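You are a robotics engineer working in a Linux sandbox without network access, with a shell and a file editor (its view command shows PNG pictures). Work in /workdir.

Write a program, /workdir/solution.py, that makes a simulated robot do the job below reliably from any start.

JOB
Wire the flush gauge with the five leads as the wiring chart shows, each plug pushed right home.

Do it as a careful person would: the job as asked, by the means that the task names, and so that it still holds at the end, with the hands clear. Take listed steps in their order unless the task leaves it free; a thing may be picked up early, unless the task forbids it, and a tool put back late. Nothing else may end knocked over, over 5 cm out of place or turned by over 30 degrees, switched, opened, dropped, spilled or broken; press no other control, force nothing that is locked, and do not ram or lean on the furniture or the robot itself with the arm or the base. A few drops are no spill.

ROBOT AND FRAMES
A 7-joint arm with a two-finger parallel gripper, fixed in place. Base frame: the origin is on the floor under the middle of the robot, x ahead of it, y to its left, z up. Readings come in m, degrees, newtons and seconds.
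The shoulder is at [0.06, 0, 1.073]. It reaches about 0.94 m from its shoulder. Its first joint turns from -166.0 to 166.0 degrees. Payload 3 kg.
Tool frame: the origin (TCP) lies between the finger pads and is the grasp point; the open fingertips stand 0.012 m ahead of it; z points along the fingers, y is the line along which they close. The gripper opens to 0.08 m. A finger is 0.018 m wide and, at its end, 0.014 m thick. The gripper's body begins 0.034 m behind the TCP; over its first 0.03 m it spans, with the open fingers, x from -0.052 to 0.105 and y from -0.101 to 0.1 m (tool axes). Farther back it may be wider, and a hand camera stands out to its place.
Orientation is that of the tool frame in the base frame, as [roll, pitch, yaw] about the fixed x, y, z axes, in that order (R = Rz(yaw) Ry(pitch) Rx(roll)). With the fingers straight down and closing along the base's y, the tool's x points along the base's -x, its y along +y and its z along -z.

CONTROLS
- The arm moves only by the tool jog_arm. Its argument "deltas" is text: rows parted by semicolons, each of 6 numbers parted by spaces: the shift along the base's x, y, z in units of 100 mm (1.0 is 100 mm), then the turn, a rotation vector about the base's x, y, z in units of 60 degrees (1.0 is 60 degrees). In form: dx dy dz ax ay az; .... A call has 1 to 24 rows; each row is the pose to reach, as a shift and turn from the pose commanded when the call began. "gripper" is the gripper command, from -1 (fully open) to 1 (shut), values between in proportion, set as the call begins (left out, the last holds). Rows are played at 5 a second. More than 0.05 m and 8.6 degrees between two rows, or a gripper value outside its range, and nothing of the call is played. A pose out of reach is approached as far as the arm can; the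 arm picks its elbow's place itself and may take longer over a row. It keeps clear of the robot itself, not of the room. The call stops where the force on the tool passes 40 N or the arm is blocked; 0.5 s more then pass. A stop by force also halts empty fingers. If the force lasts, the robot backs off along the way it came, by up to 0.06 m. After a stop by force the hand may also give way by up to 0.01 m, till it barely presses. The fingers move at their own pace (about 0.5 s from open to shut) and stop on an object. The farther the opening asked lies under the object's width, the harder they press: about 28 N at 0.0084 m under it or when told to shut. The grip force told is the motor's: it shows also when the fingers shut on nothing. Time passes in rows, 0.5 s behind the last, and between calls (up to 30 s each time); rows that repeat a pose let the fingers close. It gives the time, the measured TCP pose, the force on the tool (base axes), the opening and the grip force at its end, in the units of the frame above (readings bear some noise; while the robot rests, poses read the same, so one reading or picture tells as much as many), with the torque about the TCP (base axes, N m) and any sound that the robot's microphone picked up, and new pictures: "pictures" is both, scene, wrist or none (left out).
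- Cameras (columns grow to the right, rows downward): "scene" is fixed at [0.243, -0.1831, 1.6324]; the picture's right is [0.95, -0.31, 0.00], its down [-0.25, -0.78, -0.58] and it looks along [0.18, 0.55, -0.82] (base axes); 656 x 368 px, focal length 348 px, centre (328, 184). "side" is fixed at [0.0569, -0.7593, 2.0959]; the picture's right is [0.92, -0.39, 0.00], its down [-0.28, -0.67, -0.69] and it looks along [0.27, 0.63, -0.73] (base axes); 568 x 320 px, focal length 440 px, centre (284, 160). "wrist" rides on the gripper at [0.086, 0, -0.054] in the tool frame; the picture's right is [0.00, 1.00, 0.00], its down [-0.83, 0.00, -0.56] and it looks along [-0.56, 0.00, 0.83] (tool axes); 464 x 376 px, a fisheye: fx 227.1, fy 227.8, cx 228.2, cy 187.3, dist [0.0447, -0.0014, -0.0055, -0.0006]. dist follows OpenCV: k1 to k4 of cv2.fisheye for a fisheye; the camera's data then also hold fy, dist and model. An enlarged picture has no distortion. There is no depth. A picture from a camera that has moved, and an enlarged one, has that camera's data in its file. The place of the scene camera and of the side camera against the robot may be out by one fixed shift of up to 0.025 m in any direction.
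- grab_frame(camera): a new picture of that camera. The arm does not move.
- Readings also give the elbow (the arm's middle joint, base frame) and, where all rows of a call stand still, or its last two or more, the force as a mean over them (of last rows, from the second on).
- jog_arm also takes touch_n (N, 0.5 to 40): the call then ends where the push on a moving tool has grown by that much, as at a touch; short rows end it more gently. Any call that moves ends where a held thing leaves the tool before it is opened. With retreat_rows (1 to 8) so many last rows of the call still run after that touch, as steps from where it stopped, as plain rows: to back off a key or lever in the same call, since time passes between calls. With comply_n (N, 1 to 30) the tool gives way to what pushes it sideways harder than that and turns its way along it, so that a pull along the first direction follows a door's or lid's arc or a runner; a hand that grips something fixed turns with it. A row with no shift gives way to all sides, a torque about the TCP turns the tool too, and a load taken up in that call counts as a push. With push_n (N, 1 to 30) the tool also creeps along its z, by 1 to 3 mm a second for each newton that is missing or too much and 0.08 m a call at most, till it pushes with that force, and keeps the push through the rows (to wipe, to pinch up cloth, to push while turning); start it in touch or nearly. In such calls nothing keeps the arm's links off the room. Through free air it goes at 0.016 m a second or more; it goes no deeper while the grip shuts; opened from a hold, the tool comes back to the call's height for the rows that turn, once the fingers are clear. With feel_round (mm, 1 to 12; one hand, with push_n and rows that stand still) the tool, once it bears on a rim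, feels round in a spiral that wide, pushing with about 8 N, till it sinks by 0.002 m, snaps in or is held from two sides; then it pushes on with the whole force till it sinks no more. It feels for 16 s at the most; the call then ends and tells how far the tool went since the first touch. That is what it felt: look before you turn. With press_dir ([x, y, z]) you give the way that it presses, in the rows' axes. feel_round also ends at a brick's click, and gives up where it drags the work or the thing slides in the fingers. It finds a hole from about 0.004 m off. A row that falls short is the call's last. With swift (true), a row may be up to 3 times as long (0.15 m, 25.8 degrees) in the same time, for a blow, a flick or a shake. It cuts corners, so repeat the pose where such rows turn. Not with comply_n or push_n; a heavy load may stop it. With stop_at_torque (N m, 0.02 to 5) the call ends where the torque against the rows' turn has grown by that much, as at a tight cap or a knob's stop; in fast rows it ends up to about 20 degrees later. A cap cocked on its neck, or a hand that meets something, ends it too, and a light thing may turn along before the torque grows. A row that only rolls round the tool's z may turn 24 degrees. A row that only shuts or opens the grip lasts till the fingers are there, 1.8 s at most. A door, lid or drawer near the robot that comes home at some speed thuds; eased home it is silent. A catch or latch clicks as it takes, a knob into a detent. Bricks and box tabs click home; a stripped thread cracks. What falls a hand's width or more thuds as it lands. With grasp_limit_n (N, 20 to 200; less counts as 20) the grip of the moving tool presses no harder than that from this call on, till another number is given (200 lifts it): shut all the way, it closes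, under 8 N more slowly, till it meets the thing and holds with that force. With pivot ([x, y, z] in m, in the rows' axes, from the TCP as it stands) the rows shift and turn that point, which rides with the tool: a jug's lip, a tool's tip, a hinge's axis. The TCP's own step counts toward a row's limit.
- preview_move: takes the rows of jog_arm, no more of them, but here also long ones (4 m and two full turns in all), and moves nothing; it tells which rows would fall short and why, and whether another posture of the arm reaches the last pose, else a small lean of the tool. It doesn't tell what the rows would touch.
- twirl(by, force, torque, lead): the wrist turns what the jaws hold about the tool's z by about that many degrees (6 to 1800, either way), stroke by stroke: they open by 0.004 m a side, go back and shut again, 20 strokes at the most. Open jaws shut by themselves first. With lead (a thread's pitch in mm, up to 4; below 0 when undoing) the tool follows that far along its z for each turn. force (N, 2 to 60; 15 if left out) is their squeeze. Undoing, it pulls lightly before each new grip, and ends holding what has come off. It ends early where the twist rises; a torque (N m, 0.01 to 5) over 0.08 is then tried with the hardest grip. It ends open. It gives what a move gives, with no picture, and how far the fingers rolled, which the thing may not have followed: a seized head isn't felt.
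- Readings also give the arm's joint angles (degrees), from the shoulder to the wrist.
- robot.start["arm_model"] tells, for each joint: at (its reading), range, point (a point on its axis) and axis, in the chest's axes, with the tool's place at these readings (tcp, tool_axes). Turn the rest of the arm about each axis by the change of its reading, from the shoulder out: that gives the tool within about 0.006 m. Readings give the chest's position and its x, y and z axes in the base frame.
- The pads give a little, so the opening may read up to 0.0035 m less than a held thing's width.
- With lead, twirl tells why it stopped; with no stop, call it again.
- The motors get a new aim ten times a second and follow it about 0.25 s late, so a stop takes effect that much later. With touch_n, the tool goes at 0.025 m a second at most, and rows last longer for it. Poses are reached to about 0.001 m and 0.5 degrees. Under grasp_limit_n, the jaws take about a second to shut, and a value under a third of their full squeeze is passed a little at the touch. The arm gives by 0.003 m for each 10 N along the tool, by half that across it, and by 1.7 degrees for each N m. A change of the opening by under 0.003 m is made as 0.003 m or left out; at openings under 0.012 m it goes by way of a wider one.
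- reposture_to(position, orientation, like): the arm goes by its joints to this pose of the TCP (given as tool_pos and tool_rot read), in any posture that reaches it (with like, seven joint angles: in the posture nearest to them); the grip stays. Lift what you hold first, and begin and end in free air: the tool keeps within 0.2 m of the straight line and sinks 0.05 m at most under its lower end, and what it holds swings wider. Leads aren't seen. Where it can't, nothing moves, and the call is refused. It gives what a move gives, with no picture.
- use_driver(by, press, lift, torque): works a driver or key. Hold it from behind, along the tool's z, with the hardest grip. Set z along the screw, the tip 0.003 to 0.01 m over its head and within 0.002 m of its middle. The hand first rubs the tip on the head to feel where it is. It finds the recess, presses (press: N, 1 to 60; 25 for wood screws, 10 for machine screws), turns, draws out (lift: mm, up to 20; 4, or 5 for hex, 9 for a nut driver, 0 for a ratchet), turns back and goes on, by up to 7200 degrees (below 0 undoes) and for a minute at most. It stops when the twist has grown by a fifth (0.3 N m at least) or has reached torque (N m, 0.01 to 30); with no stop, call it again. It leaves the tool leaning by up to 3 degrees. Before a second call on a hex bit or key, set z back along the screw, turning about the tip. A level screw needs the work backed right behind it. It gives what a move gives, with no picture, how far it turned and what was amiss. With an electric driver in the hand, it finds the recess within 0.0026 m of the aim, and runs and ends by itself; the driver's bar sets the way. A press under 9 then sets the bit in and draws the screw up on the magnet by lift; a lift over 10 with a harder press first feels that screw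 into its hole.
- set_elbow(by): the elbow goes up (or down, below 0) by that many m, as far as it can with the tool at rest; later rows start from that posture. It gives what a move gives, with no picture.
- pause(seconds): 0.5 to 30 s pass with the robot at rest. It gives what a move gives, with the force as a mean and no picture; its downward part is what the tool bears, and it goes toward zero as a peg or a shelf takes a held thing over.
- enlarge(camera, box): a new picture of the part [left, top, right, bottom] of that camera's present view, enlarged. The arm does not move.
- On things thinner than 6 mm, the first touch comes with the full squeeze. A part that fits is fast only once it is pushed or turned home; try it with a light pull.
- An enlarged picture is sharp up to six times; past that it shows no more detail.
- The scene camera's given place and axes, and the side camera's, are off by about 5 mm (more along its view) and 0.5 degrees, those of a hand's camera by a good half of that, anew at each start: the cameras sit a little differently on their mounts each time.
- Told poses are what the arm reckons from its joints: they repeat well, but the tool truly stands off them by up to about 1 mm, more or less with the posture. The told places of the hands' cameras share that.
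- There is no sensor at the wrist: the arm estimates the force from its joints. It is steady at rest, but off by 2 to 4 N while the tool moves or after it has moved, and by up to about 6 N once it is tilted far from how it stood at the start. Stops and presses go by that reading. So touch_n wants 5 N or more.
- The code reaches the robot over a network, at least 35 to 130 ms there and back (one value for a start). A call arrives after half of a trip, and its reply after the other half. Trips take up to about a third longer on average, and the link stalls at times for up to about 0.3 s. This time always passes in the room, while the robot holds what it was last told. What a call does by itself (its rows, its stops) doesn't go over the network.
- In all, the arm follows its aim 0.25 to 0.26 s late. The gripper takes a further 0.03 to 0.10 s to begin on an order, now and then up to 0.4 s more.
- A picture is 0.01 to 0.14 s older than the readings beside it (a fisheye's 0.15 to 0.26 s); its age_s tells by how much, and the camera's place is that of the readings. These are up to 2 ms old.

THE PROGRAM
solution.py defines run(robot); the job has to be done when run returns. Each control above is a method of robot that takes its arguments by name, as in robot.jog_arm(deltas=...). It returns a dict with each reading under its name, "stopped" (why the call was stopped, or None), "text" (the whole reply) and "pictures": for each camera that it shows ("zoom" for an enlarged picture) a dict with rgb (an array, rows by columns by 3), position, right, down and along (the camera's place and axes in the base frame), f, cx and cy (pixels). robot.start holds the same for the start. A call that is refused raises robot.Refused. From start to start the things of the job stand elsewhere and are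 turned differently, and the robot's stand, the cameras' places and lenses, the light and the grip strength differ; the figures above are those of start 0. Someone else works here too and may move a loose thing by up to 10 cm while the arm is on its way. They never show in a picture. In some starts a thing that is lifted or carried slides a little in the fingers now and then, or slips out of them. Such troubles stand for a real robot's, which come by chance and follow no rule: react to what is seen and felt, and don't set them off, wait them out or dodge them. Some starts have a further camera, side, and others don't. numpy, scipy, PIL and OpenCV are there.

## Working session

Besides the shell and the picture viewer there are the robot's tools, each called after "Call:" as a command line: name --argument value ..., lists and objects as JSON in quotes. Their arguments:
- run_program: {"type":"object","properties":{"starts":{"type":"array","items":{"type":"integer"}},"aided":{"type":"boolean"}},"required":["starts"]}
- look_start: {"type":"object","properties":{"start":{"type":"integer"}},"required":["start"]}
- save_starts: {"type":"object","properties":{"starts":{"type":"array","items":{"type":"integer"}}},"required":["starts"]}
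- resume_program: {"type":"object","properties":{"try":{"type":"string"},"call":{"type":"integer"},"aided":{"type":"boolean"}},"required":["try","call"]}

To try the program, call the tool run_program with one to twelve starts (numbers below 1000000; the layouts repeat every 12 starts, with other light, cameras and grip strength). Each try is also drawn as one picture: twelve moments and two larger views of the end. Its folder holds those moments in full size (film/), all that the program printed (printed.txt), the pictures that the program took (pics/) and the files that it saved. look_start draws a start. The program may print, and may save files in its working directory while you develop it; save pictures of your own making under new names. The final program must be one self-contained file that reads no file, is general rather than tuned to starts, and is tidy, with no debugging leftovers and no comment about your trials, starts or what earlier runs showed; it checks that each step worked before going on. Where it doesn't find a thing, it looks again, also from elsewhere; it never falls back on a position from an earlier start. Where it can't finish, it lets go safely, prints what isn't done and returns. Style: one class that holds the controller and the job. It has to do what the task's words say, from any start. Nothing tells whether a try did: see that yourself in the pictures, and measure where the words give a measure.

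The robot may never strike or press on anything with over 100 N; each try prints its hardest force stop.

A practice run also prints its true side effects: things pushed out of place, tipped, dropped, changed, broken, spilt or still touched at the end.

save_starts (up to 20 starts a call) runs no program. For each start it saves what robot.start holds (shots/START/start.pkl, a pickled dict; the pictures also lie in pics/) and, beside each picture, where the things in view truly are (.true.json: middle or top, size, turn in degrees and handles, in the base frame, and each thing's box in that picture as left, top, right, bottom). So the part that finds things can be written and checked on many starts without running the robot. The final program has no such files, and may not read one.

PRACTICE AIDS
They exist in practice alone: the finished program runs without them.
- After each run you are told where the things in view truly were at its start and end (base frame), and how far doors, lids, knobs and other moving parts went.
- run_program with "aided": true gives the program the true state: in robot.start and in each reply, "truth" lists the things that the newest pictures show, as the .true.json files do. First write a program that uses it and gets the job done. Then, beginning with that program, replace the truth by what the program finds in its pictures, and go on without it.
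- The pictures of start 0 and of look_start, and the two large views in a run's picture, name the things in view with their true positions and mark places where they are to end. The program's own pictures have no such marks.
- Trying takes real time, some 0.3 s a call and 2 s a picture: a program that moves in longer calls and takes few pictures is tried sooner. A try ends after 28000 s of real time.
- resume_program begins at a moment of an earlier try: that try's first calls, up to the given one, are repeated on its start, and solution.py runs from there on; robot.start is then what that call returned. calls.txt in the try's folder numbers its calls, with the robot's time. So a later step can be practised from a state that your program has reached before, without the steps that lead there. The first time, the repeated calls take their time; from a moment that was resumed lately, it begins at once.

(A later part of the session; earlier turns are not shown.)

```bash
cd /workdir; cut -c1-230 runs/016_start21/log.txt | head -70
```

```text
STATE 0.553932154859583 0.2404992268871727 0.7847061213353614 0.010799452624364722 -0.002275294381412929 0.0063009239989342426 0.00017202354689897027 0.0014415024749282839 0.005835539655590532 0.004973000933691153
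#3-24 t32 cpu0.8 survey_gauge   
#24-29 t38 cpu0.4 read_chart  {'red': (0.32, 0.05), 'yellow': (0.21, 0.1), 'green': (-0.21, -0.05), 'blue': (-0.3, 0.0), 'black': (-0.1, -0.4)} 
#29-41 t62 cpu9.6 scan  bla(-59,-443) bla(-66,148) blu(-155,-355) blu(-160,240) gre(-147,325) gre(-31,-256) red(-282,-338) red(-265,256) yel(-164,404) yel(-222,-188) plugged 0 
#41-42 t62 cpu5.6 choose  [<blue [-155.  -355.     7.3] h270.0 p0.0 s0.87> <G [-155.  -351.    14.7] h-90 l13 w0.0146 o0.023 -> -0.3>] 
#46-46 t78 cpu0.6 fit_plug  <blue [-154.3 -355.1    7.6] h270.5 p-3.1 s0.92> from <blue [-155.  -355.     7.3] h270.0 p0.0 s0.87> TRUE [-154.  -356.     7.3] h-90 t90
#47-50 t84 cpu0.0 lower  None [-154.8 -351.1   14.8] F[1.5, 0.3, -1.6] w0.0222 0.1
#50-51 t86 cpu0.0 grip  {'stopped': None, 'text': "clock: 85.6\ntool_pos: [0.3992, -0.1106, 0.7545]\ntool_rot: [179.8, 13.0, 90.6]\nwrist_force: [1.6, 0.2, -1.4]\nmean force: [1.5, 0.24, -1.45]\ntorque: [-0.01, 0.14, -0.01]\ngripp
#42-51 t86 cpu0.7 take  <blue [-154.3 -355.1    7.6] h270.5 p-3.1 s0.92> 
#56-56 t96 cpu0.3 fit_plug  <blue [-118.5 -299.4   85.1] h0.3 p-0.3 s0.00> from <blue [-118.5 -299.4   85.1] h0.3 p-0.3 s0.00> TRUE [-116.5 -300.5   85.3] h0 t93
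#59-59 t102 cpu0.3 fit_plug  <blue [ -53.4 -299.1   44.9] h0.3 p-0.3 s0.00> from <blue [ -53.4 -299.1   44.9] h0.3 p-0.3 s0.00> TRUE [ -51.5 -300.5   45.3] h0 t93
   ! #61 t 109.0 [0.533, -0.06, 0.791] [179.8, 14.7, -179.9] F [-1.6, -0.7, 1.2] w 0.0137 36.1 q [-19, 23, 4, 146, -33, -4, 17] ['mean force: [-8.89, -0.75, 0.88]', 'the tool went since the first touch: [0.007, 0.0001, 0.0007]', '
#61-64 t112 cpu0.0 holds_pull  True [ -21.1 -300.5   51.3] F[-0.3, -1.0, 1.1] w0.0137 36.1
#60-64 t112 cpu0.0 push_home [20 5] True 
#64-65 t114 cpu0.0 grip  {'stopped': None, 'text': "clock: 113.6\ntool_pos: [0.5329, -0.0601, 0.791]\ntool_rot: [179.8, 14.8, -179.9]\nwrist_force: [-0.4, -1.1, 1.0]\nmean force: [-0.36, -1.04, 0.96]\ntorque: [-0.1, -0.05, 0.22]\n
#51-66 t115 cpu0.8 plug_in  None 
#66-79 t140 cpu11.0 scan  bla(-59,-443) bla(-67,148) blu(-159,205) gre(-148,326) gre(-31,-256) red(-282,-338) red(-265,256) yel(-164,404) yel(-222,-188) plugged 1 
   unreachable [[ 0.2723 -0.0936  0.7544] -94.99 13 0] would fall short: row 3, 4, 5 (row 3: the arm would meet the robot's body; short by 0.012 m and 2.0 degrees; another posture of the arm reaches the last pose)
   unreachable [[ 0.2723 -0.0936  0.7551] -94.99 20 0] would fall short: row 3, 4, 5 (row 3: the arm would meet the robot's body; short by 0.013 m and 2.0 degrees; another posture of the arm reaches the last pose)
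   unreachable [[ 0.2723 -0.0936  0.7536] -94.99 6 0] would fall short: row 4, 5 (row 4: joint 2, 4 at its end (1 is at the shoulder); short by 0.14 m and 18.0 degrees; another posture of the arm reaches the last pose)
   unreachable [[ 0.272  -0.0976  0.7544] -94.99 13 0] would fall short: row 3, 4, 5 (row 3: the arm would meet the robot's body; short by 0.015 m and 2.0 degrees; another posture of the arm reaches the last pose)
   unreachable [[ 0.2723 -0.0936  0.7555] -94.99 28 0] would fall short: row 3, 4, 5 (row 3: the arm would meet the robot's body; short by 0.012 m and 2.0 degrees; another posture of the arm reaches the last pose)
   unreachable [[ 0.272  -0.0976  0.7551] -94.99 20 0] would fall short: row 3, 4, 5 (row 3: the arm would meet the robot's body; short by 0.016 m and 2.0 degrees; another posture of the arm reaches the last pose)
   unreachable [[ 0.272  -0.0976  0.7536] -94.99 6 0] would fall short: row 4, 5 (row 4: joint 2, 4 at its end (1 is at the shoulder); short by 0.142 m and 18.0 degrees; another posture of the arm reaches the last pose)
   unreachable [[ 0.2727 -0.0896  0.7544] -94.99 13 0] would fall short: row 3, 4, 5 (row 3: the arm would meet the robot's body; short by 0.01 m and 1.0 degrees; another posture of the arm reaches the last pose)
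   unreachable [[ 0.272  -0.0976  0.7555] -94.99 28 0] would fall short: row 3, 4, 5 (row 3: the arm would meet the robot's body; short by 0.015 m and 2.0 degrees; another posture of the arm reaches the last pose)
   unreachable [[ 0.2727 -0.0896  0.7551] -94.99 20 0] would fall short: row 3, 4, 5 (row 3: the arm would meet the robot's body; short by 0.01 m and 1.0 degrees; another posture of the arm reaches the last pose)
   unreachable [[ 0.2727 -0.0896  0.7536] -94.99 6 0] would fall short: row 4, 5 (row 4: joint 2, 4 at its end (1 is at the shoulder); short by 0.138 m and 18.0 degrees; another posture of the arm reaches the last pose)
   unreachable [[ 0.2727 -0.0896  0.7555] -94.99 28 0] would fall short: row 3, 4, 5 (row 3: the arm would meet the robot's body; short by 0.009 m and 1.0 degrees; another posture of the arm reaches the last pose)
#79-92 t140 cpu6.9 choose  [<yellow [-222.  -188.     7.3] h265.0 p0.0 s0.85> <G [-221.7 -184.    14.7] h-95 l13 w0.0146 o0.023 -> 0.1>] 
#96-96 t158 cpu0.7 fit_plug  <yellow [-221.9 -186.6    9.2] h263.4 p-5.7 s0.95> from <yellow [-222.  -188.     7.3] h265.0 p0.0 s0.85> TRUE [-221.1 -187.9    7.3] h-96 t90
#97-100 t164 cpu0.0 lower  None [-221.3 -183.1   14.7] F[0.4, -0.3, -0.2] w0.0229 0.1
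#100-101 t166 cpu0.0 grip  {'stopped': None, 'text': "clock: 165.5\ntool_pos: [0.3327, 0.0574, 0.7544]\ntool_rot: [179.7, 12.9, 83.1]\nwrist_force: [0.2, -0.3, -0.1]\nmean force: [0.31, -0.33, -0.18]\ntorque: [0.0, -0.14, 0.24]\ng
#92-101 t166 cpu0.8 take  <yellow [-221.9 -186.6    9.2] h263.4 p-5.7 s0.95> 
#106-106 t173 cpu0.3 fit_plug  <yellow [-118.3  100.1   84.1] h0.0 p-0.2 s0.00> from <yellow [-118.3  100.1   84.1] h0.0 p-0.2 s0.00> TRUE [-116.4   99.5   83.3] h-1 t96
#109-109 t180 cpu0.5 fit_plug  <yellow [-52.9 100.2  45. ] h0.0 p0.2 s0.00> from <yellow [-52.9 100.2  45. ] h0.0 p0.2 s0.00> TRUE [-50.4  99.5  43.3] h-1 t96
   ! #111 t 192.6 [0.5287, 0.3411, 0.7896] [-179.4, 17.3, 178.1] F [-1.1, -0.2, 1.7] w 0.0137 35.9 q [-107, -37, 149, 126, 24, 9, 27] ['mean force: [-9.35, -0.55, -0.11]', 'the tool went since the first touch: [0.0033, 0.0008, 0.0
#111-114 t196 cpu0.0 holds_pull  True [-26.1 100.5  49.8] F[-2.7, 2.0, 1.3] w0.0137 36.2
#110-114 t196 cpu0.0 push_home [20 5] False 
#117-117 t200 cpu0.4 fit_plug  <yellow [-72.  100.7  43.9] h-1.7 p-0.6 s0.99> from <yellow [-71.7 100.6  44.6] h-1.7 p-1.3 s0.00> TRUE [-69.4 100.5  43.3] h-2 t95
#120-120 t204 cpu0.2 fit_plug  <yellow [-53.8 100.2  44.9] h0.2 p-0.2 s0.00> from <yellow [-53.8 100.2  44.9] h0.2 p-0.2 s0.00> TRUE [-51.4 100.5  43.3] h-1 t96
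   ! #122 t 210.4 [0.533, 0.3403, 0.7898] [-179.2, 16.1, 179.7] F [0.0, -0.7, 2.0] w 0.0137 35.8 q [-109, -37, 150, 125, 25, 11, 24] ['mean force: [-11.58, -1.42, -0.61]', 'the tool went since the first touch: [0.0071, 0.0, 0.0005
#122-125 t214 cpu0.0 holds_pull  True [-20.9  99.8  50.1] F[1.8, -0.6, 0.8] w0.0137 36.2
#121-125 t214 cpu0.0 push_home [25 8] True 
#125-126 t215 cpu0.0 grip  {'stopped': None, 'text': "clock: 215.1\ntool_pos: [0.533, 0.3403, 0.7898]\ntool_rot: [-179.2, 16.1, 179.7]\nwrist_force: [1.5, -0.5, 0.7]\nmean force: [1.58, -0.53, 0.79]\ntorque: [0.08, 0.21, 0.12]\ngr
#101-127 t217 cpu1.7 plug_in  None 
#127-140 t242 cpu11.1 scan  bla(-59,-443) bla(-66,149) blu(-159,205) gre(-148,327) gre(-31,-255) red(-282,-338) red(-265,257) yel(-159,448) plugged 2 
#140-141 t242 cpu6.5 choose  [<green [-148.   327.     7.3] h100.0 p0.0 s0.82> <G [-147.3  323.1   14.7] h100 l13 w0.0146 o0.023 -> -0.05>] 
#145-145 t260 cpu0.7 fit_plug  <green [-147.8  325.9    8.9] h100.3 p-6.2 s0.91> from <green [-148.   327.     7.3] h100.0 p0.0 s0.82> TRUE [-147.2  326.     7.3] h101 t90
#146-149 t266 cpu0.0 lower  None [-147.3  321.8   15.1] F[-1.1, 0.5, 0.8] w0.0229 0.0
#149-150 t267 cpu0.0 grip  {'stopped': None, 'text': "clock: 267.3\ntool_pos: [0.4066, 0.5623, 0.7547]\ntool_rot: [-179.7, 13.1, -79.7]\nwrist_force: [-1.1, 0.6, 1.0]\nmean force: [-1.08, 0.6, 0.9]\ntorque: [0.19, 0.1, -0.05]\ngri
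#141-150 t267 cpu0.8 take  <green [-147.8  325.9    8.9] h100.3 p-6.2 s0.91> 
#155-155 t276 cpu0.2 fit_plug  <green [-117.8  -49.2   85.2] h0.2 p0.1 s0.00> from <green [-117.8  -49.2   85.2] h0.2 p0.1 s0.00> TRUE [-116.4  -49.5   84.3] h0 t97
#158-158 t282 cpu0.4 fit_plug  <green [-54.1 -49.4  44.9] h0.2 p0.1 s0.00> from <green [-54.1 -49.4  44.9] h0.2 p0.1 s0.00> TRUE [-52.4 -49.5  43.3] h0 t97
   ! #160 t 294.3 [0.5331, 0.1894, 0.7921] [-179.8, 16.7, -178.8] F [-1.8, -0.2, 1.0] w 0.0137 35.6 q [-4, 27, 18, 134, -75, 11, 83] ['mean force: [-8.72, -0.38, 0.09]', 'the tool went since the first touch: [0.0074, -0.0007, 0.00
#160-163 t298 cpu0.0 holds_pull  True [-20.8 -51.1  52.4] F[-1.3, -1.2, 1.1] w0.0137 36.2
#159-163 t298 cpu0.0 push_home [20 5] True 
#163-164 t299 cpu0.0 grip  {'stopped': None, 'text': "clock: 299.0\ntool_pos: [0.5332, 0.1893, 0.7921]\ntool_rot: [179.9, 16.3, -178.9]\nwrist_force: [-0.5, -1.1, 1.2]\nmean force: [-0.69, -1.14, 1.07]\ntorque: [0.12, 0.0, -0.05]\
#150-165 t301 cpu0.8 plug_in  None 
#165-178 t326 cpu10.4 scan  bla(-66,148) bla(-59,-443) blu(-158,205) gre(-55,-266) red(-282,-338) red(-264,257) yel(-160,448) plugged 3 
   unreachable [[ 0.2723 -0.0936  0.7544] -94.99 13 0] would fall short: row 3, 4, 5 (row 3: the arm would meet the robot's body; short by 0.013 m and 2.0 degrees; another posture of the arm reaches the last pose)
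   unreachable [[ 0.2723 -0.0936  0.7551] -94.99 20 0] would fall short: row 3, 4, 5 (row 3: the arm would meet the robot's body; short by 0.015 m and 2.0 degrees; another posture of the arm reaches the last pose)
   unreachable [[ 0.2723 -0.0936  0.7536] -94.99 6 0] would fall short: row 3, 4, 5 (row 3: the arm would meet the robot's body; short by 0.01 m and 1.0 degrees; another posture of the arm reaches the last pose)
   unreachable [[ 0.272  -0.0976  0.7544] -94.99 13 0] would fall short: row 3, 4, 5 (row 3: the arm would meet the robot's body; short by 0.016 m and 2.0 degrees; another posture of the arm reaches the last pose)
   unreachable [[ 0.2723 -0.0936  0.7555] -94.99 28 0] would fall short: row 3, 4, 5 (row 3: the arm would meet the robot's body; short by 0.015 m and 2.0 degrees; another posture of the arm reaches the last pose)
   unreachable [[ 0.272  -0.0976  0.7551] -94.99 20 0] would fall short: row 3, 4, 5 (row 3: the arm would meet the robot's body; short by 0.018 m and 2.0 degrees; another posture of the arm reaches the last pose)
   unreachable [[ 0.272  -0.0976  0.7536] -94.99 6 0] would fall short: row 3, 4, 5 (row 3: the arm would meet the robot's body; short by 0.013 m and 2.0 degrees; another posture of the arm reaches the last pose)
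   unreachable [[ 0.2727 -0.0896  0.7544] -94.99 13 0] would fall short: row 3, 4, 5 (row 3: the arm would meet the robot's body; short by 0.01 m and 1.0 degrees; another posture of the arm reaches the last pose)
   unreachable [[ 0.272  -0.0976  0.7555] -94.99 28 0] would fall short: row 3, 4, 5 (row 3: the arm would meet the robot's body; short by 0.018 m and 2.0 degrees; another posture of the arm reaches the last pose)
   unreachable [[ 0.2727 -0.0896  0.7551] -94.99 20 0] would fall short: row 3, 4, 5 (row 3: the arm would meet the robot's body; short by 0.012 m and 2.0 degrees; another posture of the arm reaches the last pose)
```

```bash
cd /workdir && cat > lg.py <<'E'
import sys,re
run=sys.argv[1]; lo=int(sys.argv[2]) if len(sys.argv)>2 else 0; hi=int(sys.argv[3]) if len(sys.argv)>3 else 10**9
full=len(sys.argv)>4
un=0;n=0
for l in open(f'/workdir/runs/{run}/log.txt'):
    mm=re.search(r'#(\d+)',l); n=int(mm.group(1)) if mm else n
    if not lo<=n<=hi: continue
    l=re.sub(r' cpu[\d.]+','',l.strip()); l=re.sub(r' +',' ',l); l=l.replace('[ ','[').replace(' ]',']')
    if l.startswith('unreachable'): un+=1; last=l; continue
    if un: print('  (%d unreachable) %s'%(un,last[12:170] if full else '')); un=0
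    if l.startswith('!'):
        ex=l[l.index('q ['):]; ex=re.sub(r"'mean force[^']*',? ?",'',ex).replace('the tool went since the first touch','went').replace('the commanded pose is now the measured one','').replace('it sank and bears again, or is held from two sides','sank').replace('stopped in row 5','')
        if 'snap' in l and not full: continue
        print(' ',l[:l.index(' t ')],re.search(r'F \[[^]]*\]',l).group(0),ex[:230]); continue
    if 'TROUBLE' in l: print(l[:l.index('|')], re.search(r' w [\d.]+',l).group(0)); continue
    if ' choose ' in l: print(re.sub(r' p0.0 s[\d.]+','',l)); continue
    if 'STATE' in l or ' grip ' in l: continue
    if full and ' take ' not in l and ' plug_in ' not in l: print(re.sub(r' from <[^>]*>','',l)[:200])
E
python3 lg.py 016_start21 180; python3 lg.py 016_start13
```

```text
  (12 unreachable) 
#239-252 t410 choose [<red [-265. 257. 7.3] h85.0> <G [-265.3 253. 14.7] h85 l13 w0.0146 o0.023 -> 0.32>]
#289-290 t482 choose [<black [-59. -443. 7.3] h270.0> <G [-82.3 -695.6 12.3] h8 l0 w0.0040 o0.018 -> None>]
#290-296 take TROUBLE the fingers did not close on the black lead   w 0.0
#311-312 t528 choose [<black [-59. -443. 7.3] h270.0> <G [-99.8 -696. 12.3] h-1 l0 w0.0040 o0.018 -> None>]
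#312-319 take TROUBLE the fingers did not close on the black lead   w 0.0
#334-335 t577 choose [<yellow [-165. 437. 7.3] h70.0> <G [-166.4 433.2 14.7] h70 l13 w0.0146 o0.023 -> 0.21>]
  (12 unreachable) 
#372-385 t645 choose [<black [-59. -443. 7.3] h270.0> <G [-84.4 -695.8 12.3] h8 l0 w0.0040 o0.018 -> None>]
#385-391 take TROUBLE the fingers did not close on the black lead   w 0.0
  (6 unreachable) 
#406-413 t689 choose [<red [-278. -155. 7.3] h260.0> <G [-277.3 -151.1 15.8] h-100 l28 w0.0146 o0.023 -> 0.05>]
#450-451 t763 choose [<black [-59. -443. 7.3] h270.0> <G [-105.3 -695.1 12.3] h-10 l0 w0.0040 o0.018 -> None>]
#451-457 take TROUBLE the fingers did not close on the black lead   w 0.0
#472-473 t806 choose [<black [-59. -443. 7.3] h270.0> <G [-116.3 -695.4 12.3] h-8 l0 w0.0040 o0.018 -> None>]
#473-480 take TROUBLE the fingers did not close on the black lead   w 0.0
#495-496 t856 choose [<black [-59. -443. 7.3] h270.0> <G [-70.7 -211.9 12.3] h-48 l0 w0.0040 o0.018 -> None>]
  ! #500 F [-3.1, 0.5, 4.9] q [-40, 30, 33, 143, -58, 19, 94] ["stopped in row 6: the force on the tool changed by as much as was asked; the commanded pose now lies on the row's line, as far along as the tool got"]
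#496-501 take TROUBLE the fingers did not close on the black lead   w 0.0
#516-517 t899 choose [<black [-59. -444. 7.3] h270.0> <G [-99.9 -696. 12.3] h-0 l0 w0.0040 o0.018 -> None>]
#517-524 take TROUBLE the fingers did not close on the black lead   w 0.0
#539-540 t948 choose [<black [-59. -444. 7.3] h270.0> <G [-84.4 -695.8 12.3] h4 l0 w0.0040 o0.018 -> None>]
#540-547 take TROUBLE the fingers did not close on the black lead   w 0.0
#562-563 t999 choose [<black [-59. -444. 7.3] h270.0> <G [-76.5 -205.2 12.3] h-48 l0 w0.0040 o0.018 -> None>]
#590-591 t1058 choose [<black [-52. -383. 7.3] h295.0> <G [-199.8 -198.2 12.3] h139 l0 w0.0040 o0.018 -> None>]
  ! #595 F [0.8, -0.8, 0.6] q [7, 18, -12, 164, -55, -4, -87] ['stops so far: 1, the hardest at 40 N', 'stopped in row 7: the force on the tool passed its limit at 40 N (the readings are from after the stop); ']
  ! #598 F [1.5, -0.5, 0.4] q [-57, -49, 95, 173, 89, 49, -186] ['out of reach, approached as far as the arm can: row 4 (row 4: joint 4 at its end (1 is at the shoulder); short by 0.018 m and 0.0 degrees)', 'stops so far: 1, the hardest at 40 N']
  ! #599 F [2.0, -1.0, 1.8] q [-58, -47, 96, 173, 90, 47, -187] ['out of reach, approached as far as the arm can: row 2 (row 2: joint 4 at its end (1 is at the shoulder); short by 0.006 m and 0.0 degrees)', 'stops so far: 1, the hardest at 40 N']
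  ! #601 F [0.8, -0.2, 1.2] q [-57, -49, 95, 173, 90, 49, -187] ['out of reach, approached as far as the arm can: row 1 (row 1: joint 4 at its end (1 is at the shoulder); short by 0.012 m and 0.0 degrees)', 'stops so far: 1, the hardest at 40 N']
  ! #602 F [0.9, -0.7, -0.6] q [-57, -51, 95, 173, 89, 52, -187] ['out of reach, approached as far as the arm can: row 1 (row 1: joint 4 at its end (1 is at the shoulder); short by 0.03 m and 0.0 degrees)', 'stops so far: 1, the hardest at 40 N']
#41-42 t65 choose [<blue [-136. 150. 7.3] h95.0> <G [-135.7 146. 14.7] h95 l13 w0.0146 o0.023 -> 0.0>]
  ! #61 F [1.2, -1.0, -2.4] q [53, 36, -18, 118, 5, 15, 34] ['went: [0.0042, 0.0, 0.005]', ': sank; ']
#90-91 t169 choose [<green [-161. -273. 7.3] h275.0> <G [-161.3 -269. 14.7] h-85 l13 w0.0146 o0.023 -> -0.21>]
  ! #110 F [1.1, -0.8, -0.6] q [-154, -28, 164, 139, -32, -6, 45] ['out of reach, approached as far as the arm can: row 1, 2, 3, 4, 5 (row 1: joint 3 at its end (1 is at the shoulder); short by 0.0 m and 0.0 degrees)']
  ! #121 F [0.8, -0.1, -1.1] q [-154, -28, 164, 138, -31, -5, 44] ['out of reach, approached as far as the arm can: row 2, 3, 4, 5 (row 2: joint 3 at its end (1 is at the shoulder); short by 0.0 m and 0.0 degrees)']
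#100-125 plug_in TROUBLE the green plug did not go home   w 0.0136
#146-147 t301 choose [<black [-26. 304. 7.3] h85.0> <G [-30.2 255. 12.3] h98 l0 w0.0040 o0.018 -> None>]
  ! #157 F [2.1, -0.7, 2.5] q [-89, -63, 138, 81, 48, 53, -62] ["stopped in row 4: the force on the tool changed by as much as was asked; the commanded pose now lies on the row's line, as far along as the tool got"]
#172-173 t359 choose [<black [-190. 325. 7.3] h100.0> <G [-189.3 321.1 14.7] h100 l13 w0.0188 o0.027 -> -0.1>]
#210-211 t448 choose [<green [-172. -278. 7.3] h335.0> <G [-175.6 -276.3 14.7] h-25 l13 w0.0146 o0.023 -> -0.21>]
#248-249 t521 choose [<yellow [-218. -221. 7.3] h275.0> <G [-218.3 -217. 14.7] h-85 l13 w0.0146 o0.023 -> 0.1>]
  (4 unreachable) 
#286-291 t596 choose [<red [-302. -291. 7.3] h260.0> <G [-301.3 -287.1 13.9] h-100 l6 w0.0146 o0.023 -> 0.05>]
#328-329 t672 choose [<green [-193. 253. 7.3] h85.0> <G [-193.3 249. 14.7] h85 l13 w0.0146 o0.023 -> -0.05>]
#366-367 t748 choose [<yellow [-299. 360. 7.3] h95.0> <G [-298.7 356. 14.7] h95 l13 w0.0146 o0.023 -> 0.21>]
#404-405 t821 choose [<red [-235. 379. 7.3] h75.0> <G [-236. 375.1 14.7] h75 l13 w0.0146 o0.023 -> 0.32>]
  ! #424 F [-1.2, -0.9, -0.8] q [-111, -92, 107, 25, 61, 66, 50] ['out of reach, approached as far as the arm can: row 2, 3 (row 2: the arm is stretched; short by 0.0 m and 0.0 degrees)', 'stops so far: 1, the hardest at 44 N', 'stopped in row 3: the force on 
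  ! #435 F [1.6, -0.9, -2.3] q [-110, -92, 108, 26, 60, 65, 49] ['out of reach, approached as far as the arm can: row 2, 3 (row 2: the arm is stretched; short by 0.0 m and 0.0 degrees)', 'stops so far: 2, the hardest at 44 N', 'stopped in row 3: the force on 
#414-439 plug_in TROUBLE the red plug did not go home   w 0.0142
  ! #444 F [2.8, -1.8, 0.9] q [-71, -86, 112, 78, 67, 53, 41] ['stops so far: 2, the hardest at 44 N', "stopped in row 7: the force on the tool changed by as much as was asked; the commanded pose now lies on the row's line, as far along as the tool got"]
#459-460 t915 choose [<blue [-81. -441. 7.3] h270.0> <G [-94.2 -303.6 12.3] h124 l0 w0.0040 o0.018 -> None>]
#487-488 t973 choose [<blue [-101. -373. 7.3] h325.0> <G [-104.3 -370.7 14.7] h-35 l13 w0.0146 o0.023 -> -0.3>]
#525-526 t1042 choose [<red [-182. 309. 7.3] h355.0> <G [-186. 309.3 14.7] h-5 l13 w0.0146 o0.023 -> 0.32>]
  ! #545 F [2.8, -0.7, -1.3] q [-110, -91, 116, 27, 53, 64, 49] ['out of reach, approached as far as the arm can: row 1, 2, 3, 4, 5 (row 1: the arm is stretched; short by 0.0 m and 0.0 degrees)', 'stops so far: 2, the hardest at 44 N']
  ! #556 F [-4.5, -1.6, -1.2] q [-112, -89, 119, 26, 49, 64, 51] ['out of reach, approached as far as the arm can: row 2, 3 (row 2: joint 3 at its end (1 is at the shoulder); short by 0.0 m and 0.0 degrees)', 'went: [0.0006, -0.0011, 0.0016]', 'stops so far: 3
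#535-560 plug_in TROUBLE the red plug did not go home   w 0.014
#581-582 t1141 choose [<red [-191. 307. 7.3] h0.0> <G [-195. 307. 14.7] h0 l13 w0.0146 o0.023 -> 0.32>]
  ! #601 F [3.0, -2.0, 0.1] q [-111, -91, 117, 25, 51, 64, 50] ['out of reach, approached as far as the arm can: row 1, 2, 3, 4, 5 (row 1: the arm is stretched; short by 0.0 m and 0.0 degrees)', 'went: [-0.003, 0.0015, -0.006]', 'stops so far: 3, the hardest
  ! #612 F [3.0, -2.7, -0.8] q [-113, -88, 131, 25, 37, 62, 51] ['out of reach, approached as far as the arm can: row 2, 3, 4, 5 (row 2: joint 3 at its end (1 is at the shoulder); short by 0.0 m and 0.0 degrees)', 'went: [-0.0075, 0.0046, -0.0075]', 'stops so
#591-616 plug_in TROUBLE the red plug did not go home   w 0.0139
#637-638 t1268 choose [<black [-60. -321. 7.3] h250.0> <G [-169.8 -68.7 12.3] h162 l0 w0.0040 o0.018 -> None>]
  ! #643 F [3.3, -1.9, 1.9] q [-34, 55, 60, 134, -81, 46, -75] ['stops so far: 3, the hardest at 45 N', "stopped in row 6: the force on the tool changed by as much as was asked; the commanded pose now lies on the row's line, as far along as the tool got"]
#638-644 take TROUBLE the fingers did not close on the black lead   w 0.0
#660-661 t1314 choose [<black [-55. -323. 7.3] h255.0> <G [-200.9 -63.3 12.3] h150 l0 w0.0040 o0.018 -> None>]
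  ! #666 F [0.9, -2.5, 3.6] q [-97, -31, 145, 141, 56, 20, -151] ['stops so far: 3, the hardest at 45 N', "stopped in row 6: the force on the tool changed by as much as was asked; the commanded pose now lies on the row's line, as far along as the tool got"]
#661-667 take TROUBLE the fingers did not close on the black lead   w 0.0
#683-684 t1361 choose [<black [-51. -330. 7.3] h240.0> <G [-169.8 -93.6 12.3] h166 l0 w0.0040 o0.018 -> None>]
  ! #693 F [5.2, -2.0, -0.3] q [-44, -14, 86, 173, 62, 15, -186] ['heard: pop, pop, pop', 'stops so far: 3, the hardest at 45 N']
  ! #696 F [2.2, -2.0, 2.2] q [-121, -15, 163, 165, 85, 4, -209] ['out of reach, approached as far as the arm can: row 1 (row 1: joint 3, 7 at its end (1 is at the shoulder); short by 0.004 m and 1.0 degrees)', 'stops so far: 3, the hardest at 45 N']
  ! #699 F [2.9, -3.3, -2.2] q [-32, -47, 78, 173, 72, 49, -190] ["out of reach, approached as far as the arm can: row 1 (row 1: the arm would meet the robot's body; short by 0.015 m and 0.0 degrees)", 'stops so far: 3, the hardest at 45 N']
  ! #702 F [3.7, -3.1, -1.0] q [-32, -47, 77, 173, 72, 49, -189] ["out of reach, approached as far as the arm can: row 1 (row 1: the arm would meet the robot's body; short by 0.025 m and 0.0 degrees)", 'stops so far: 3, the hardest at 45 N']
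  ! #705 F [3.8, -3.0, -0.9] q [-32, -47, 77, 173, 72, 49, -189] ["out of reach, approached as far as the arm can: row 1 (row 1: the arm would meet the robot's body; short by 0.025 m and 0.0 degrees)", 'stops so far: 3, the hardest at 45 N']
  ! #708 F [3.6, -3.0, -0.9] q [-32, -47, 77, 173, 72, 49, -189] ["out of reach, approached as far as the arm can: row 1 (row 1: the arm would meet the robot's body; short by 0.025 m and 0.0 degrees)", 'stops so far: 3, the hardest at 45 N']
  (7 unreachable) 
#710-717 t1406 choose None
  ! #718 F [3.8, -2.8, -1.0] q [-32, -47, 77, 173, 72, 49, -189] ["out of reach, approached as far as the arm can: row 1 (row 1: the arm would meet the robot's body; short by 0.025 m and 0.0 degrees)", 'stops so far: 3, the hardest at 45 N']
```

```bash
cd /workdir && wc -l src/*.py dev_rec.py exp.py && cat src/00_head.py src/10_motion.py
```

```text
  217 src/00_head.py
  139 src/10_motion.py
   92 src/20_gauge.py
   71 src/25_chart.py
  138 src/30_bench.py
  122 src/40_plan.py
  139 src/50_job.py
   15 src/60_run.py
   24 dev_rec.py
   60 exp.py
 1017 total
"""Wires the flush gauge as its wiring chart shows."""
import functools
import itertools
from types import SimpleNamespace

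import cv2
import numpy as np
from scipy import ndimage
from scipy.optimize import least_squares, linear_sum_assignment
from scipy.spatial.transform import Rotation

UP = np.array([0.0, 0.0, 1.0])

# The hand camera's nominal place and axes (right, down, along) in the tool frame.
CAMERA_PLACE = np.array([0.086, 0.0, -0.054])
CAMERA_AXES = np.array([[0.0, 1.0, 0.0], [-0.82696, 0.0, -0.56227], [-0.56227, 0.0, 0.82696]])

# The gauge: each socket's distance to the left of the amplifier's middle, and its kind.
BENCH_GUESS = 0.74
SOCKET_HEIGHT = 0.045
SOCKETS = [(0.32, 'probe'), (0.21, 'probe'), (0.10, 'channel'), (0.05, 'channel'), (0.0, 'channel'),
           (-0.05, 'channel'), (-0.10, 'DATA'), (-0.21, 'probe'), (-0.30, 'probe'), (-0.40, 'READOUT')]
# The labels of the round sockets: rise over the socket, half the side of the field, heights of a character.
LABELS = {'probe': (0.021, 0.0105, (0.009, 0.020)), 'channel': (0.029, 0.015, (0.012, 0.027))}
CHART_DEPTH, CHART_HEIGHT, CHART_LEAN = 0.30, 0.22, np.radians(18.0)

# Boxes are (low corner, high corner). The gauge's are in (depth behind the faces, left, height over the bench).
AMPLIFIER = ((0.0, -0.13, 0.0), (0.135, 0.13, 0.092))
GAUGE_BOXES = [AMPLIFIER, ((0.0, -0.444, 0.0), (0.1, -0.356, 0.145)), ((-0.023, -0.412, 0.0), (0.0, -0.388, 0.006)),
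               ((0.018, -0.35, 0.0), (0.1, 0.37, 0.007)), ((0.105, -0.37, 0.0), (0.3, 0.39, 0.13)),
               *[((0.0, left - 0.016, 0.0), (0.105, left + 0.016, 0.078)) for left, kind in SOCKETS if kind == 'probe']]
HAND_BOXES = [((-0.019, -0.102, -0.066), (0.019, 0.102, -0.037)), ((-0.027, -0.102, -0.11), (0.027, 0.102, -0.066)),
              ((-0.054, -0.017, -0.086), (-0.019, 0.017, -0.046)), ((0.019, -0.016, -0.09), (0.101, 0.016, -0.052)),
              ((0.101, -0.016, -0.09), (0.114, 0.016, -0.064)), ((-0.055, -0.055, -0.16), (0.055, 0.055, -0.11))]
BENCH_DEPTH = 0.335
SHOULDER = np.array([0.06, 0.0])

# A plug: half the length of its body, the lengths of its pin and its strain relief, half the body's width and height.
HALF_BODY, PIN, RELIEF = 0.0175, 0.009, 0.012
ROUND, FLAT = (0.0073, 0.0073), (0.0094, 0.0065)
CORD_LENGTH, CORD_WIDTH = 0.53, 0.004
MAP_STEP = 0.001
CLEAR_HEIGHT = 0.17

# Colours as log(R/G), log(B/G) against the bench.
CHROMA = {'red': (1.1, -0.15), 'yellow': (0.22, -1.15), 'green': (-0.7, -0.6), 'blue': (-0.38, 0.52)}


class Trouble(Exception):
    """A step did not work."""


def unit(v):
    return v / np.linalg.norm(v, axis=-1, keepdims=True)


def ahead(heading):
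    """The level direction of a heading in degrees."""
    return np.array([np.cos(np.radians(heading)), np.sin(np.radians(heading)), 0.0])


def wrap(angle):
    return (angle + 180.0) % 360.0 - 180.0


def attitude(heading, lean, roll=0.0):
    """Tool axes with the fingers down, leaning along the heading, and the camera behind them."""
    turn = Rotation.from_euler('ZXY', [heading, roll, -lean], degrees=True)
    return turn.as_matrix() @ np.diag([-1.0, 1.0, -1.0])


def project(view, points):
    """Pixel indices (column, row) of points in a view."""
    q = (np.asarray(points) - view.origin) @ view.axes.T
    if view.dist is None:
        scale = 1.0 / np.maximum(q[..., 2], 1e-6)
    else:
        radius = np.hypot(q[..., 0], q[..., 1]) + 1e-12
        angle = np.minimum(np.arctan2(radius, q[..., 2]), 1.5)
        scale = angle * np.polyval(np.r_[view.dist[::-1], 1.0], angle ** 2) / radius
    return q[..., :2] * scale[..., None] * view.focal + view.centre


def sample(image, pixels):
    """Image values at sub-pixel places; NaN outside the image."""
    flat = pixels.astype(np.float32).reshape(pixels.shape[0], -1, 2)
    values = cv2.remap(image, flat, None, cv2.INTER_LINEAR, borderValue=(np.nan,) * 4)
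    return values.reshape(pixels.shape[:-1] + image.shape[2:])


def plane_grid(centre, right, down, half_width, half_height, step):
    """A raster of points on a plane, rows by columns by 3."""
    columns, rows = (np.arange(-round(h / step), round(h / step) + 1) * step for h in (half_width, half_height))
    return centre + columns[None, :, None] * right + rows[:, None, None] * down


def rectify(view, grid):
    return sample(view.rgb, project(view, grid))


def chroma(rgb, reference):
    """Log colour ratios and log brightness against a reference colour."""
    ratio = np.log((rgb + 4.0) / (reference + 4.0))
    return ratio[..., ::2] - ratio[..., 1:2], ratio.max(-1)


def disc(size):
    return cv2.getStructuringElement(cv2.MORPH_ELLIPSE, (size, size))


def morph(mask, operation, size):
    return cv2.morphologyEx(mask.astype(np.uint8), operation, disc(size)) > 0


def blobs(mask, least):
    """The connected parts of a mask that have at least so many pixels, largest first."""
    count, labels, stats, _ = cv2.connectedComponentsWithStats(mask.astype(np.uint8))
    order = sorted(range(1, count), key=lambda k: -stats[k, cv2.CC_STAT_AREA])
    return [labels == k for k in order if stats[k, cv2.CC_STAT_AREA] >= least]

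def likeness(tint, colour):
    """How much of a lead's colour there is in each pixel: about 1 on the lead, 0 on grey or other colours."""
    target = np.array(CHROMA[colour])
    along, across = tint @ target / (target @ target), tint @ [-target[1], target[0]] / (target @ target)
    return np.nan_to_num(along - 1.5 * np.maximum(abs(across) - 0.35 * along, 0.0))


def character(grey, heights, rank):
    """The dark mark of a fitting height that ranks first, cut out and normalised; None if there is none."""
    ink = 1.0 - np.nan_to_num(grey / np.nanpercentile(grey, 80), nan=1.0)
    _, labels, stats, middles = cv2.connectedComponentsWithStats((ink > 0.5 * np.percentile(ink, 98)).astype(np.uint8))
    marks = [k for k, (x, y, width, height, _) in enumerate(stats) if k and heights[0] < height < heights[1]
             and 0.3 * height < width < 1.3 * height and y > 0 and y + height < len(grey)]
    if not marks:
        return None
    x, y, width, height, _ = stats[min(marks, key=lambda k: rank(middles[k]))]
    cut = cv2.resize(ink[y:y + height, x:x + width].astype(np.float32), (16, 20), interpolation=cv2.INTER_AREA)
    cut = cv2.GaussianBlur(cut, (0, 0), 0.8).ravel()
    return unit(cut - cut.mean())


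def likenesses(rgb, background):
    """The likeness of each pixel to each of the five leads."""
    tint, brightness = chroma(rgb, background)
    shares = {colour: likeness(tint, colour) for colour in CHROMA}
    grey = np.clip(2.5 - 5.0 * np.linalg.norm(tint - (0.1, -0.1), axis=-1), 0.0, 1.0)
    return {**shares, 'black': np.nan_to_num(grey * (1.0 - np.exp(brightness)))}


def section(colour):
    return FLAT if colour == 'black' else ROUND


def plug_axes(plug):
    """A plug's axes as columns: along its pin, to its left, up."""
    return Rotation.from_euler('ZY', [plug.heading, -plug.pitch], degrees=True).as_matrix()


def plug_parts(colour):
    """The corner points of a plug's body and of its strain relief, in the plug's axes."""
    angles = np.radians(np.arange(0, 360, 15))
    circle = np.c_[np.zeros(len(angles)), np.cos(angles), np.sin(angles)]
    ring = np.sign(circle) * abs(circle) ** (0.3 if colour == 'black' else 1.0) * (0.0, *section(colour))
    along = np.array([1.0, 0.0, 0.0])
    return (np.r_[ring + HALF_BODY * along, ring - HALF_BODY * along],
            np.r_[circle * 0.0044 - HALF_BODY * along, circle * 0.003 - (HALF_BODY + RELIEF) * along])


@functools.cache
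def plug_template(half_width, angle):
    """A plug seen from above, for matching on the map: body and cord count for it, their border against it."""
    forward, left = np.mgrid[42:-43:-1, 42:-43:-1] * MAP_STEP
    x, y, _ = ahead(angle)
    along, across = forward * x + left * y, abs(left * x - forward * y)
    outside = np.maximum(abs(along) - HALF_BODY, across - half_width)
    tail = (along < 0.0) & (along > -0.04) & (across < np.interp(-along, (HALF_BODY, 0.03), (0.0045, 0.0025)))
    inside = (outside < 0.0) | tail
    return ((inside - 0.5 * ((outside < 0.004) & ~inside)) / inside.sum()).astype(np.float32)


def finger_boxes(inner, outer):
    """The fingers in the tool frame, with their pads anywhere between two openings."""
    return [((-half, min(sides), back), (half, max(sides), front))
            for half, thickness, back, front in ((0.009, 0.014, -0.009, 0.012), (0.0105, 0.026, -0.037, -0.009))
            for sides in np.outer((1, -1), (inner / 2, outer / 2 + thickness))]


def surface(boxes, spacing):
    """Points on the faces of boxes."""
    points = []
    for low, high in np.array(boxes):
        lines = [np.linspace(a, b, int((b - a) / spacing) + 2) for a, b in zip(low, high)]
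        grid = np.stack(np.meshgrid(*lines), -1).reshape(-1, 3)
        points.append(grid[((grid == low) | (grid == high)).any(1)])
    return np.concatenate(points)


def clearance(points, boxes):
    """The least distance from points to boxes, below 0 where they enter."""
    return min(np.maximum(low - points, points - high).max(1).min() for low, high in np.array(boxes))


def rays_meet(origin, points, boxes, margin):
    """Which of the rays from an origin through points meet one of the boxes."""
    inverse = np.ascontiguousarray(np.moveaxis(1.0 / (points - origin + 1e-12), -1, 0), np.float32)
    met = np.zeros(points.shape[:-1], bool)
    for low, high in np.array(boxes):
        first, second = ([inverse[k] * np.float32(corner[k] - origin[k]) for k in range(3)] for corner in (low - margin, high + margin))
        met |= np.minimum(first, second).max(0).clip(0.0) < np.maximum(first, second).min(0)
    return met


def distances(mask):
    """How far each cell of a map is from a mask."""
    return cv2.distanceTransform((~mask).astype(np.uint8), cv2.DIST_L2, 5) * MAP_STEP



class GaugeWirer:
    """The controller and the job."""

    def __init__(self, robot):
        self.robot = robot
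        self.camera_shift = np.zeros(3)
        self.camera_turn = np.zeros(3)
        self.bench = BENCH_GUESS
        self.origin = self.facing = None
        self.wiring, self.plugged = {}, {}
        self.cords, self.views, self.bench_colour = {}, [], None
        self.hands, self.tried, self.laid = {}, [], None
        self.heading = None
        self.note(robot.start)
        self.lens = self.look()

    # ---------------------------------------------------------------- moving

    def note(self, reply):
        """Takes over the readings of a reply."""
        self.reply = reply
        self.position = np.array(reply['tool_pos'], float)
        self.axes = Rotation.from_euler('xyz', reply['tool_rot'], degrees=True).as_matrix()
        turn = Rotation.from_matrix(self.axes @ np.diag([-1.0, 1.0, -1.0]))
        heading, self.roll, pitch = turn.as_euler('ZXY', degrees=True)
        self.heading = heading if self.heading is None else self.heading + wrap(heading - self.heading)
        self.lean = -pitch
        self.width = reply['gripper_width']
        return reply

    def rows(self, poses):
        """Poses (position, heading, lean, roll) as rows from the present pose."""
        rows = []
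        for position, *angles in poses:
            turn = Rotation.from_matrix(attitude(*angles) @ self.axes.T).as_rotvec(degrees=True)
            rows.append(' '.join('%.5f' % v for v in np.r_[(position - self.position) * 10.0, turn / 60.0]))
        return '; '.join(rows)

    @staticmethod
    def between(start, end, step, turn_step=7.5):
        """Evenly spaced poses from behind start up to end."""
        turn = np.array(end[1:]) - start[1:]
        count = int(max(np.linalg.norm(end[0] - start[0]) / step, np.linalg.norm(turn) / turn_step)) + 1
        return [(start[0] + (end[0] - start[0]) * k / count, *(start[1:] + turn * k / count))
                for k in range(1, count + 1)]

    def pose(self):
        return self.position, self.heading, self.lean, self.roll

    def move(self, position, heading=None, lean=None, roll=None, step=0.035, **options):
        """Goes straight to a pose; tells whether it got there without being stopped."""
        angles = [old if new is None else new for old, new in zip(self.pose()[1:], (heading, lean, roll))]
        goal = (np.asarray(position, float), *angles)
        while True:
            poses = self.between(self.pose(), goal, step)
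            last = len(poses) <= 20
            poses = poses + poses[-1:] if last else poses[:20]
            reply = self.note(self.robot.jog_arm(deltas=self.rows(poses), pictures='none', **options))
            if reply['stopped'] or 'out of reach' in reply['text']:
                return False
            if last:
                return True

    def route(self, goal, height):
        """The way to a pose: up to a height over the bench or more, across, and down."""
        level = max(self.bench + height, min(self.position[2], goal[0][2]))
        corners = [(np.r_[pose[0][:2], max(pose[0][2], level)], *pose[1:]) for pose in (self.pose(), goal)] + [goal]
        return [pose for before, pose in zip([self.pose()] + corners, corners)
                if np.linalg.norm(pose[0] - before[0]) > 0.001 or pose is corners[1]]

    def reachable(self, goal):
        """Tells whether the arm can follow the way to a pose."""
        corners = [self.pose()] + self.route(goal, CLEAR_HEIGHT)
        poses = [pose for start, end in zip(corners, corners[1:]) for pose in self.between(start, end, 0.2, 40.0)]
        return 'every row is in reach' in self.robot.preview_move(deltas=self.rows(poses))['text']

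    def travel(self, position, heading, lean, roll=0.0, height=CLEAR_HEIGHT, step=0.04, opening=None):
        """Goes to a pose over the top of things; tells whether it got there."""
        options = {} if opening is None else {'gripper': 1.0 - opening / 0.04}
        return all(self.move(*pose, step=step, **options) for pose in self.route((position, heading, lean, roll), height))

    def shift(self, *shifts, **options):
        """Plays shifts from the commanded pose, with no turn."""
        rows = '; '.join('%.5f %.5f %.5f 0 0 0' % tuple(np.asarray(s) * 10.0) for s in shifts)
        return self.note(self.robot.jog_arm(deltas=rows, pictures='none', **options))

    def grip(self, opening):
        """Sets the fingers' opening; 0 shuts them with the full squeeze."""
        return self.shift(*[np.zeros(3)] * 3, gripper=1.0 - opening / 0.04)

    def settle(self, seconds=1.5):
        """Lets the arm come to rest."""
        return self.note(self.robot.pause(seconds=seconds))

    # ---------------------------------------------------------------- looking

    def calibrated(self, view, shift, turn):
        """A view with the camera's mounting error taken out."""
        axes = CAMERA_AXES @ Rotation.from_rotvec(turn).as_matrix().T @ view.tool_axes.T
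        origin = view.tool_position + view.tool_axes @ (CAMERA_PLACE + shift)
        return SimpleNamespace(**{**vars(view), 'origin': origin, 'axes': axes})

    def as_view(self, picture):
        u, _, vt = np.linalg.svd(np.array([picture['right'], picture['down'], picture['along']], float))
        tool_axes = (u @ vt).T @ CAMERA_AXES
        fisheye = picture.get('model') == 'fisheye'
        view = SimpleNamespace(
            rgb=picture['rgb'].astype(np.float32), opening=self.width, tool_axes=tool_axes,
            tool_position=np.array(picture['position'], float) - tool_axes @ CAMERA_PLACE,
            focal=np.array([picture['f'], picture['fy'] if fisheye else picture['f']]),
            centre=np.array([picture['cx'], picture['cy']]) - 0.5,
            dist=np.array(picture['dist'], float) if fisheye else None)
        return self.calibrated(view, self.camera_shift, self.camera_turn)

    def look(self):
        """A whole picture from the hand camera."""
        return self.as_view(self.robot.grab_frame(camera='wrist')['pictures']['wrist'])

    def present_view(self):
        """The hand camera's geometry at the present pose."""
        view = SimpleNamespace(**{**vars(self.lens), 'tool_position': self.position, 'tool_axes': self.axes})
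        return self.calibrated(view, self.camera_shift, self.camera_turn)

    def zoom(self, point, radius):
        """An enlarged picture of what lies within a radius of a point."""
        view = self.present_view()
        half = max(38.0, view.focal[0] * np.arctan2(radius, np.linalg.norm(point - view.origin)))
        size = np.array(view.rgb.shape[1::-1])
        middle = np.clip(project(view, point), half, size - half)
        box = [int(round(v)) for v in np.r_[middle - half, middle + half]]
        return self.as_view(self.robot.enlarge(camera='wrist', box=box)['pictures']['zoom'])

    @staticmethod
    def viewpoint(point, distance, heading, lean, roll=0.0):
        """The pose from which the hand camera looks straight at a point."""
        axes = attitude(heading, lean, roll)
        return point - axes @ (CAMERA_AXES[2] * distance + CAMERA_PLACE), heading, lean, roll
```

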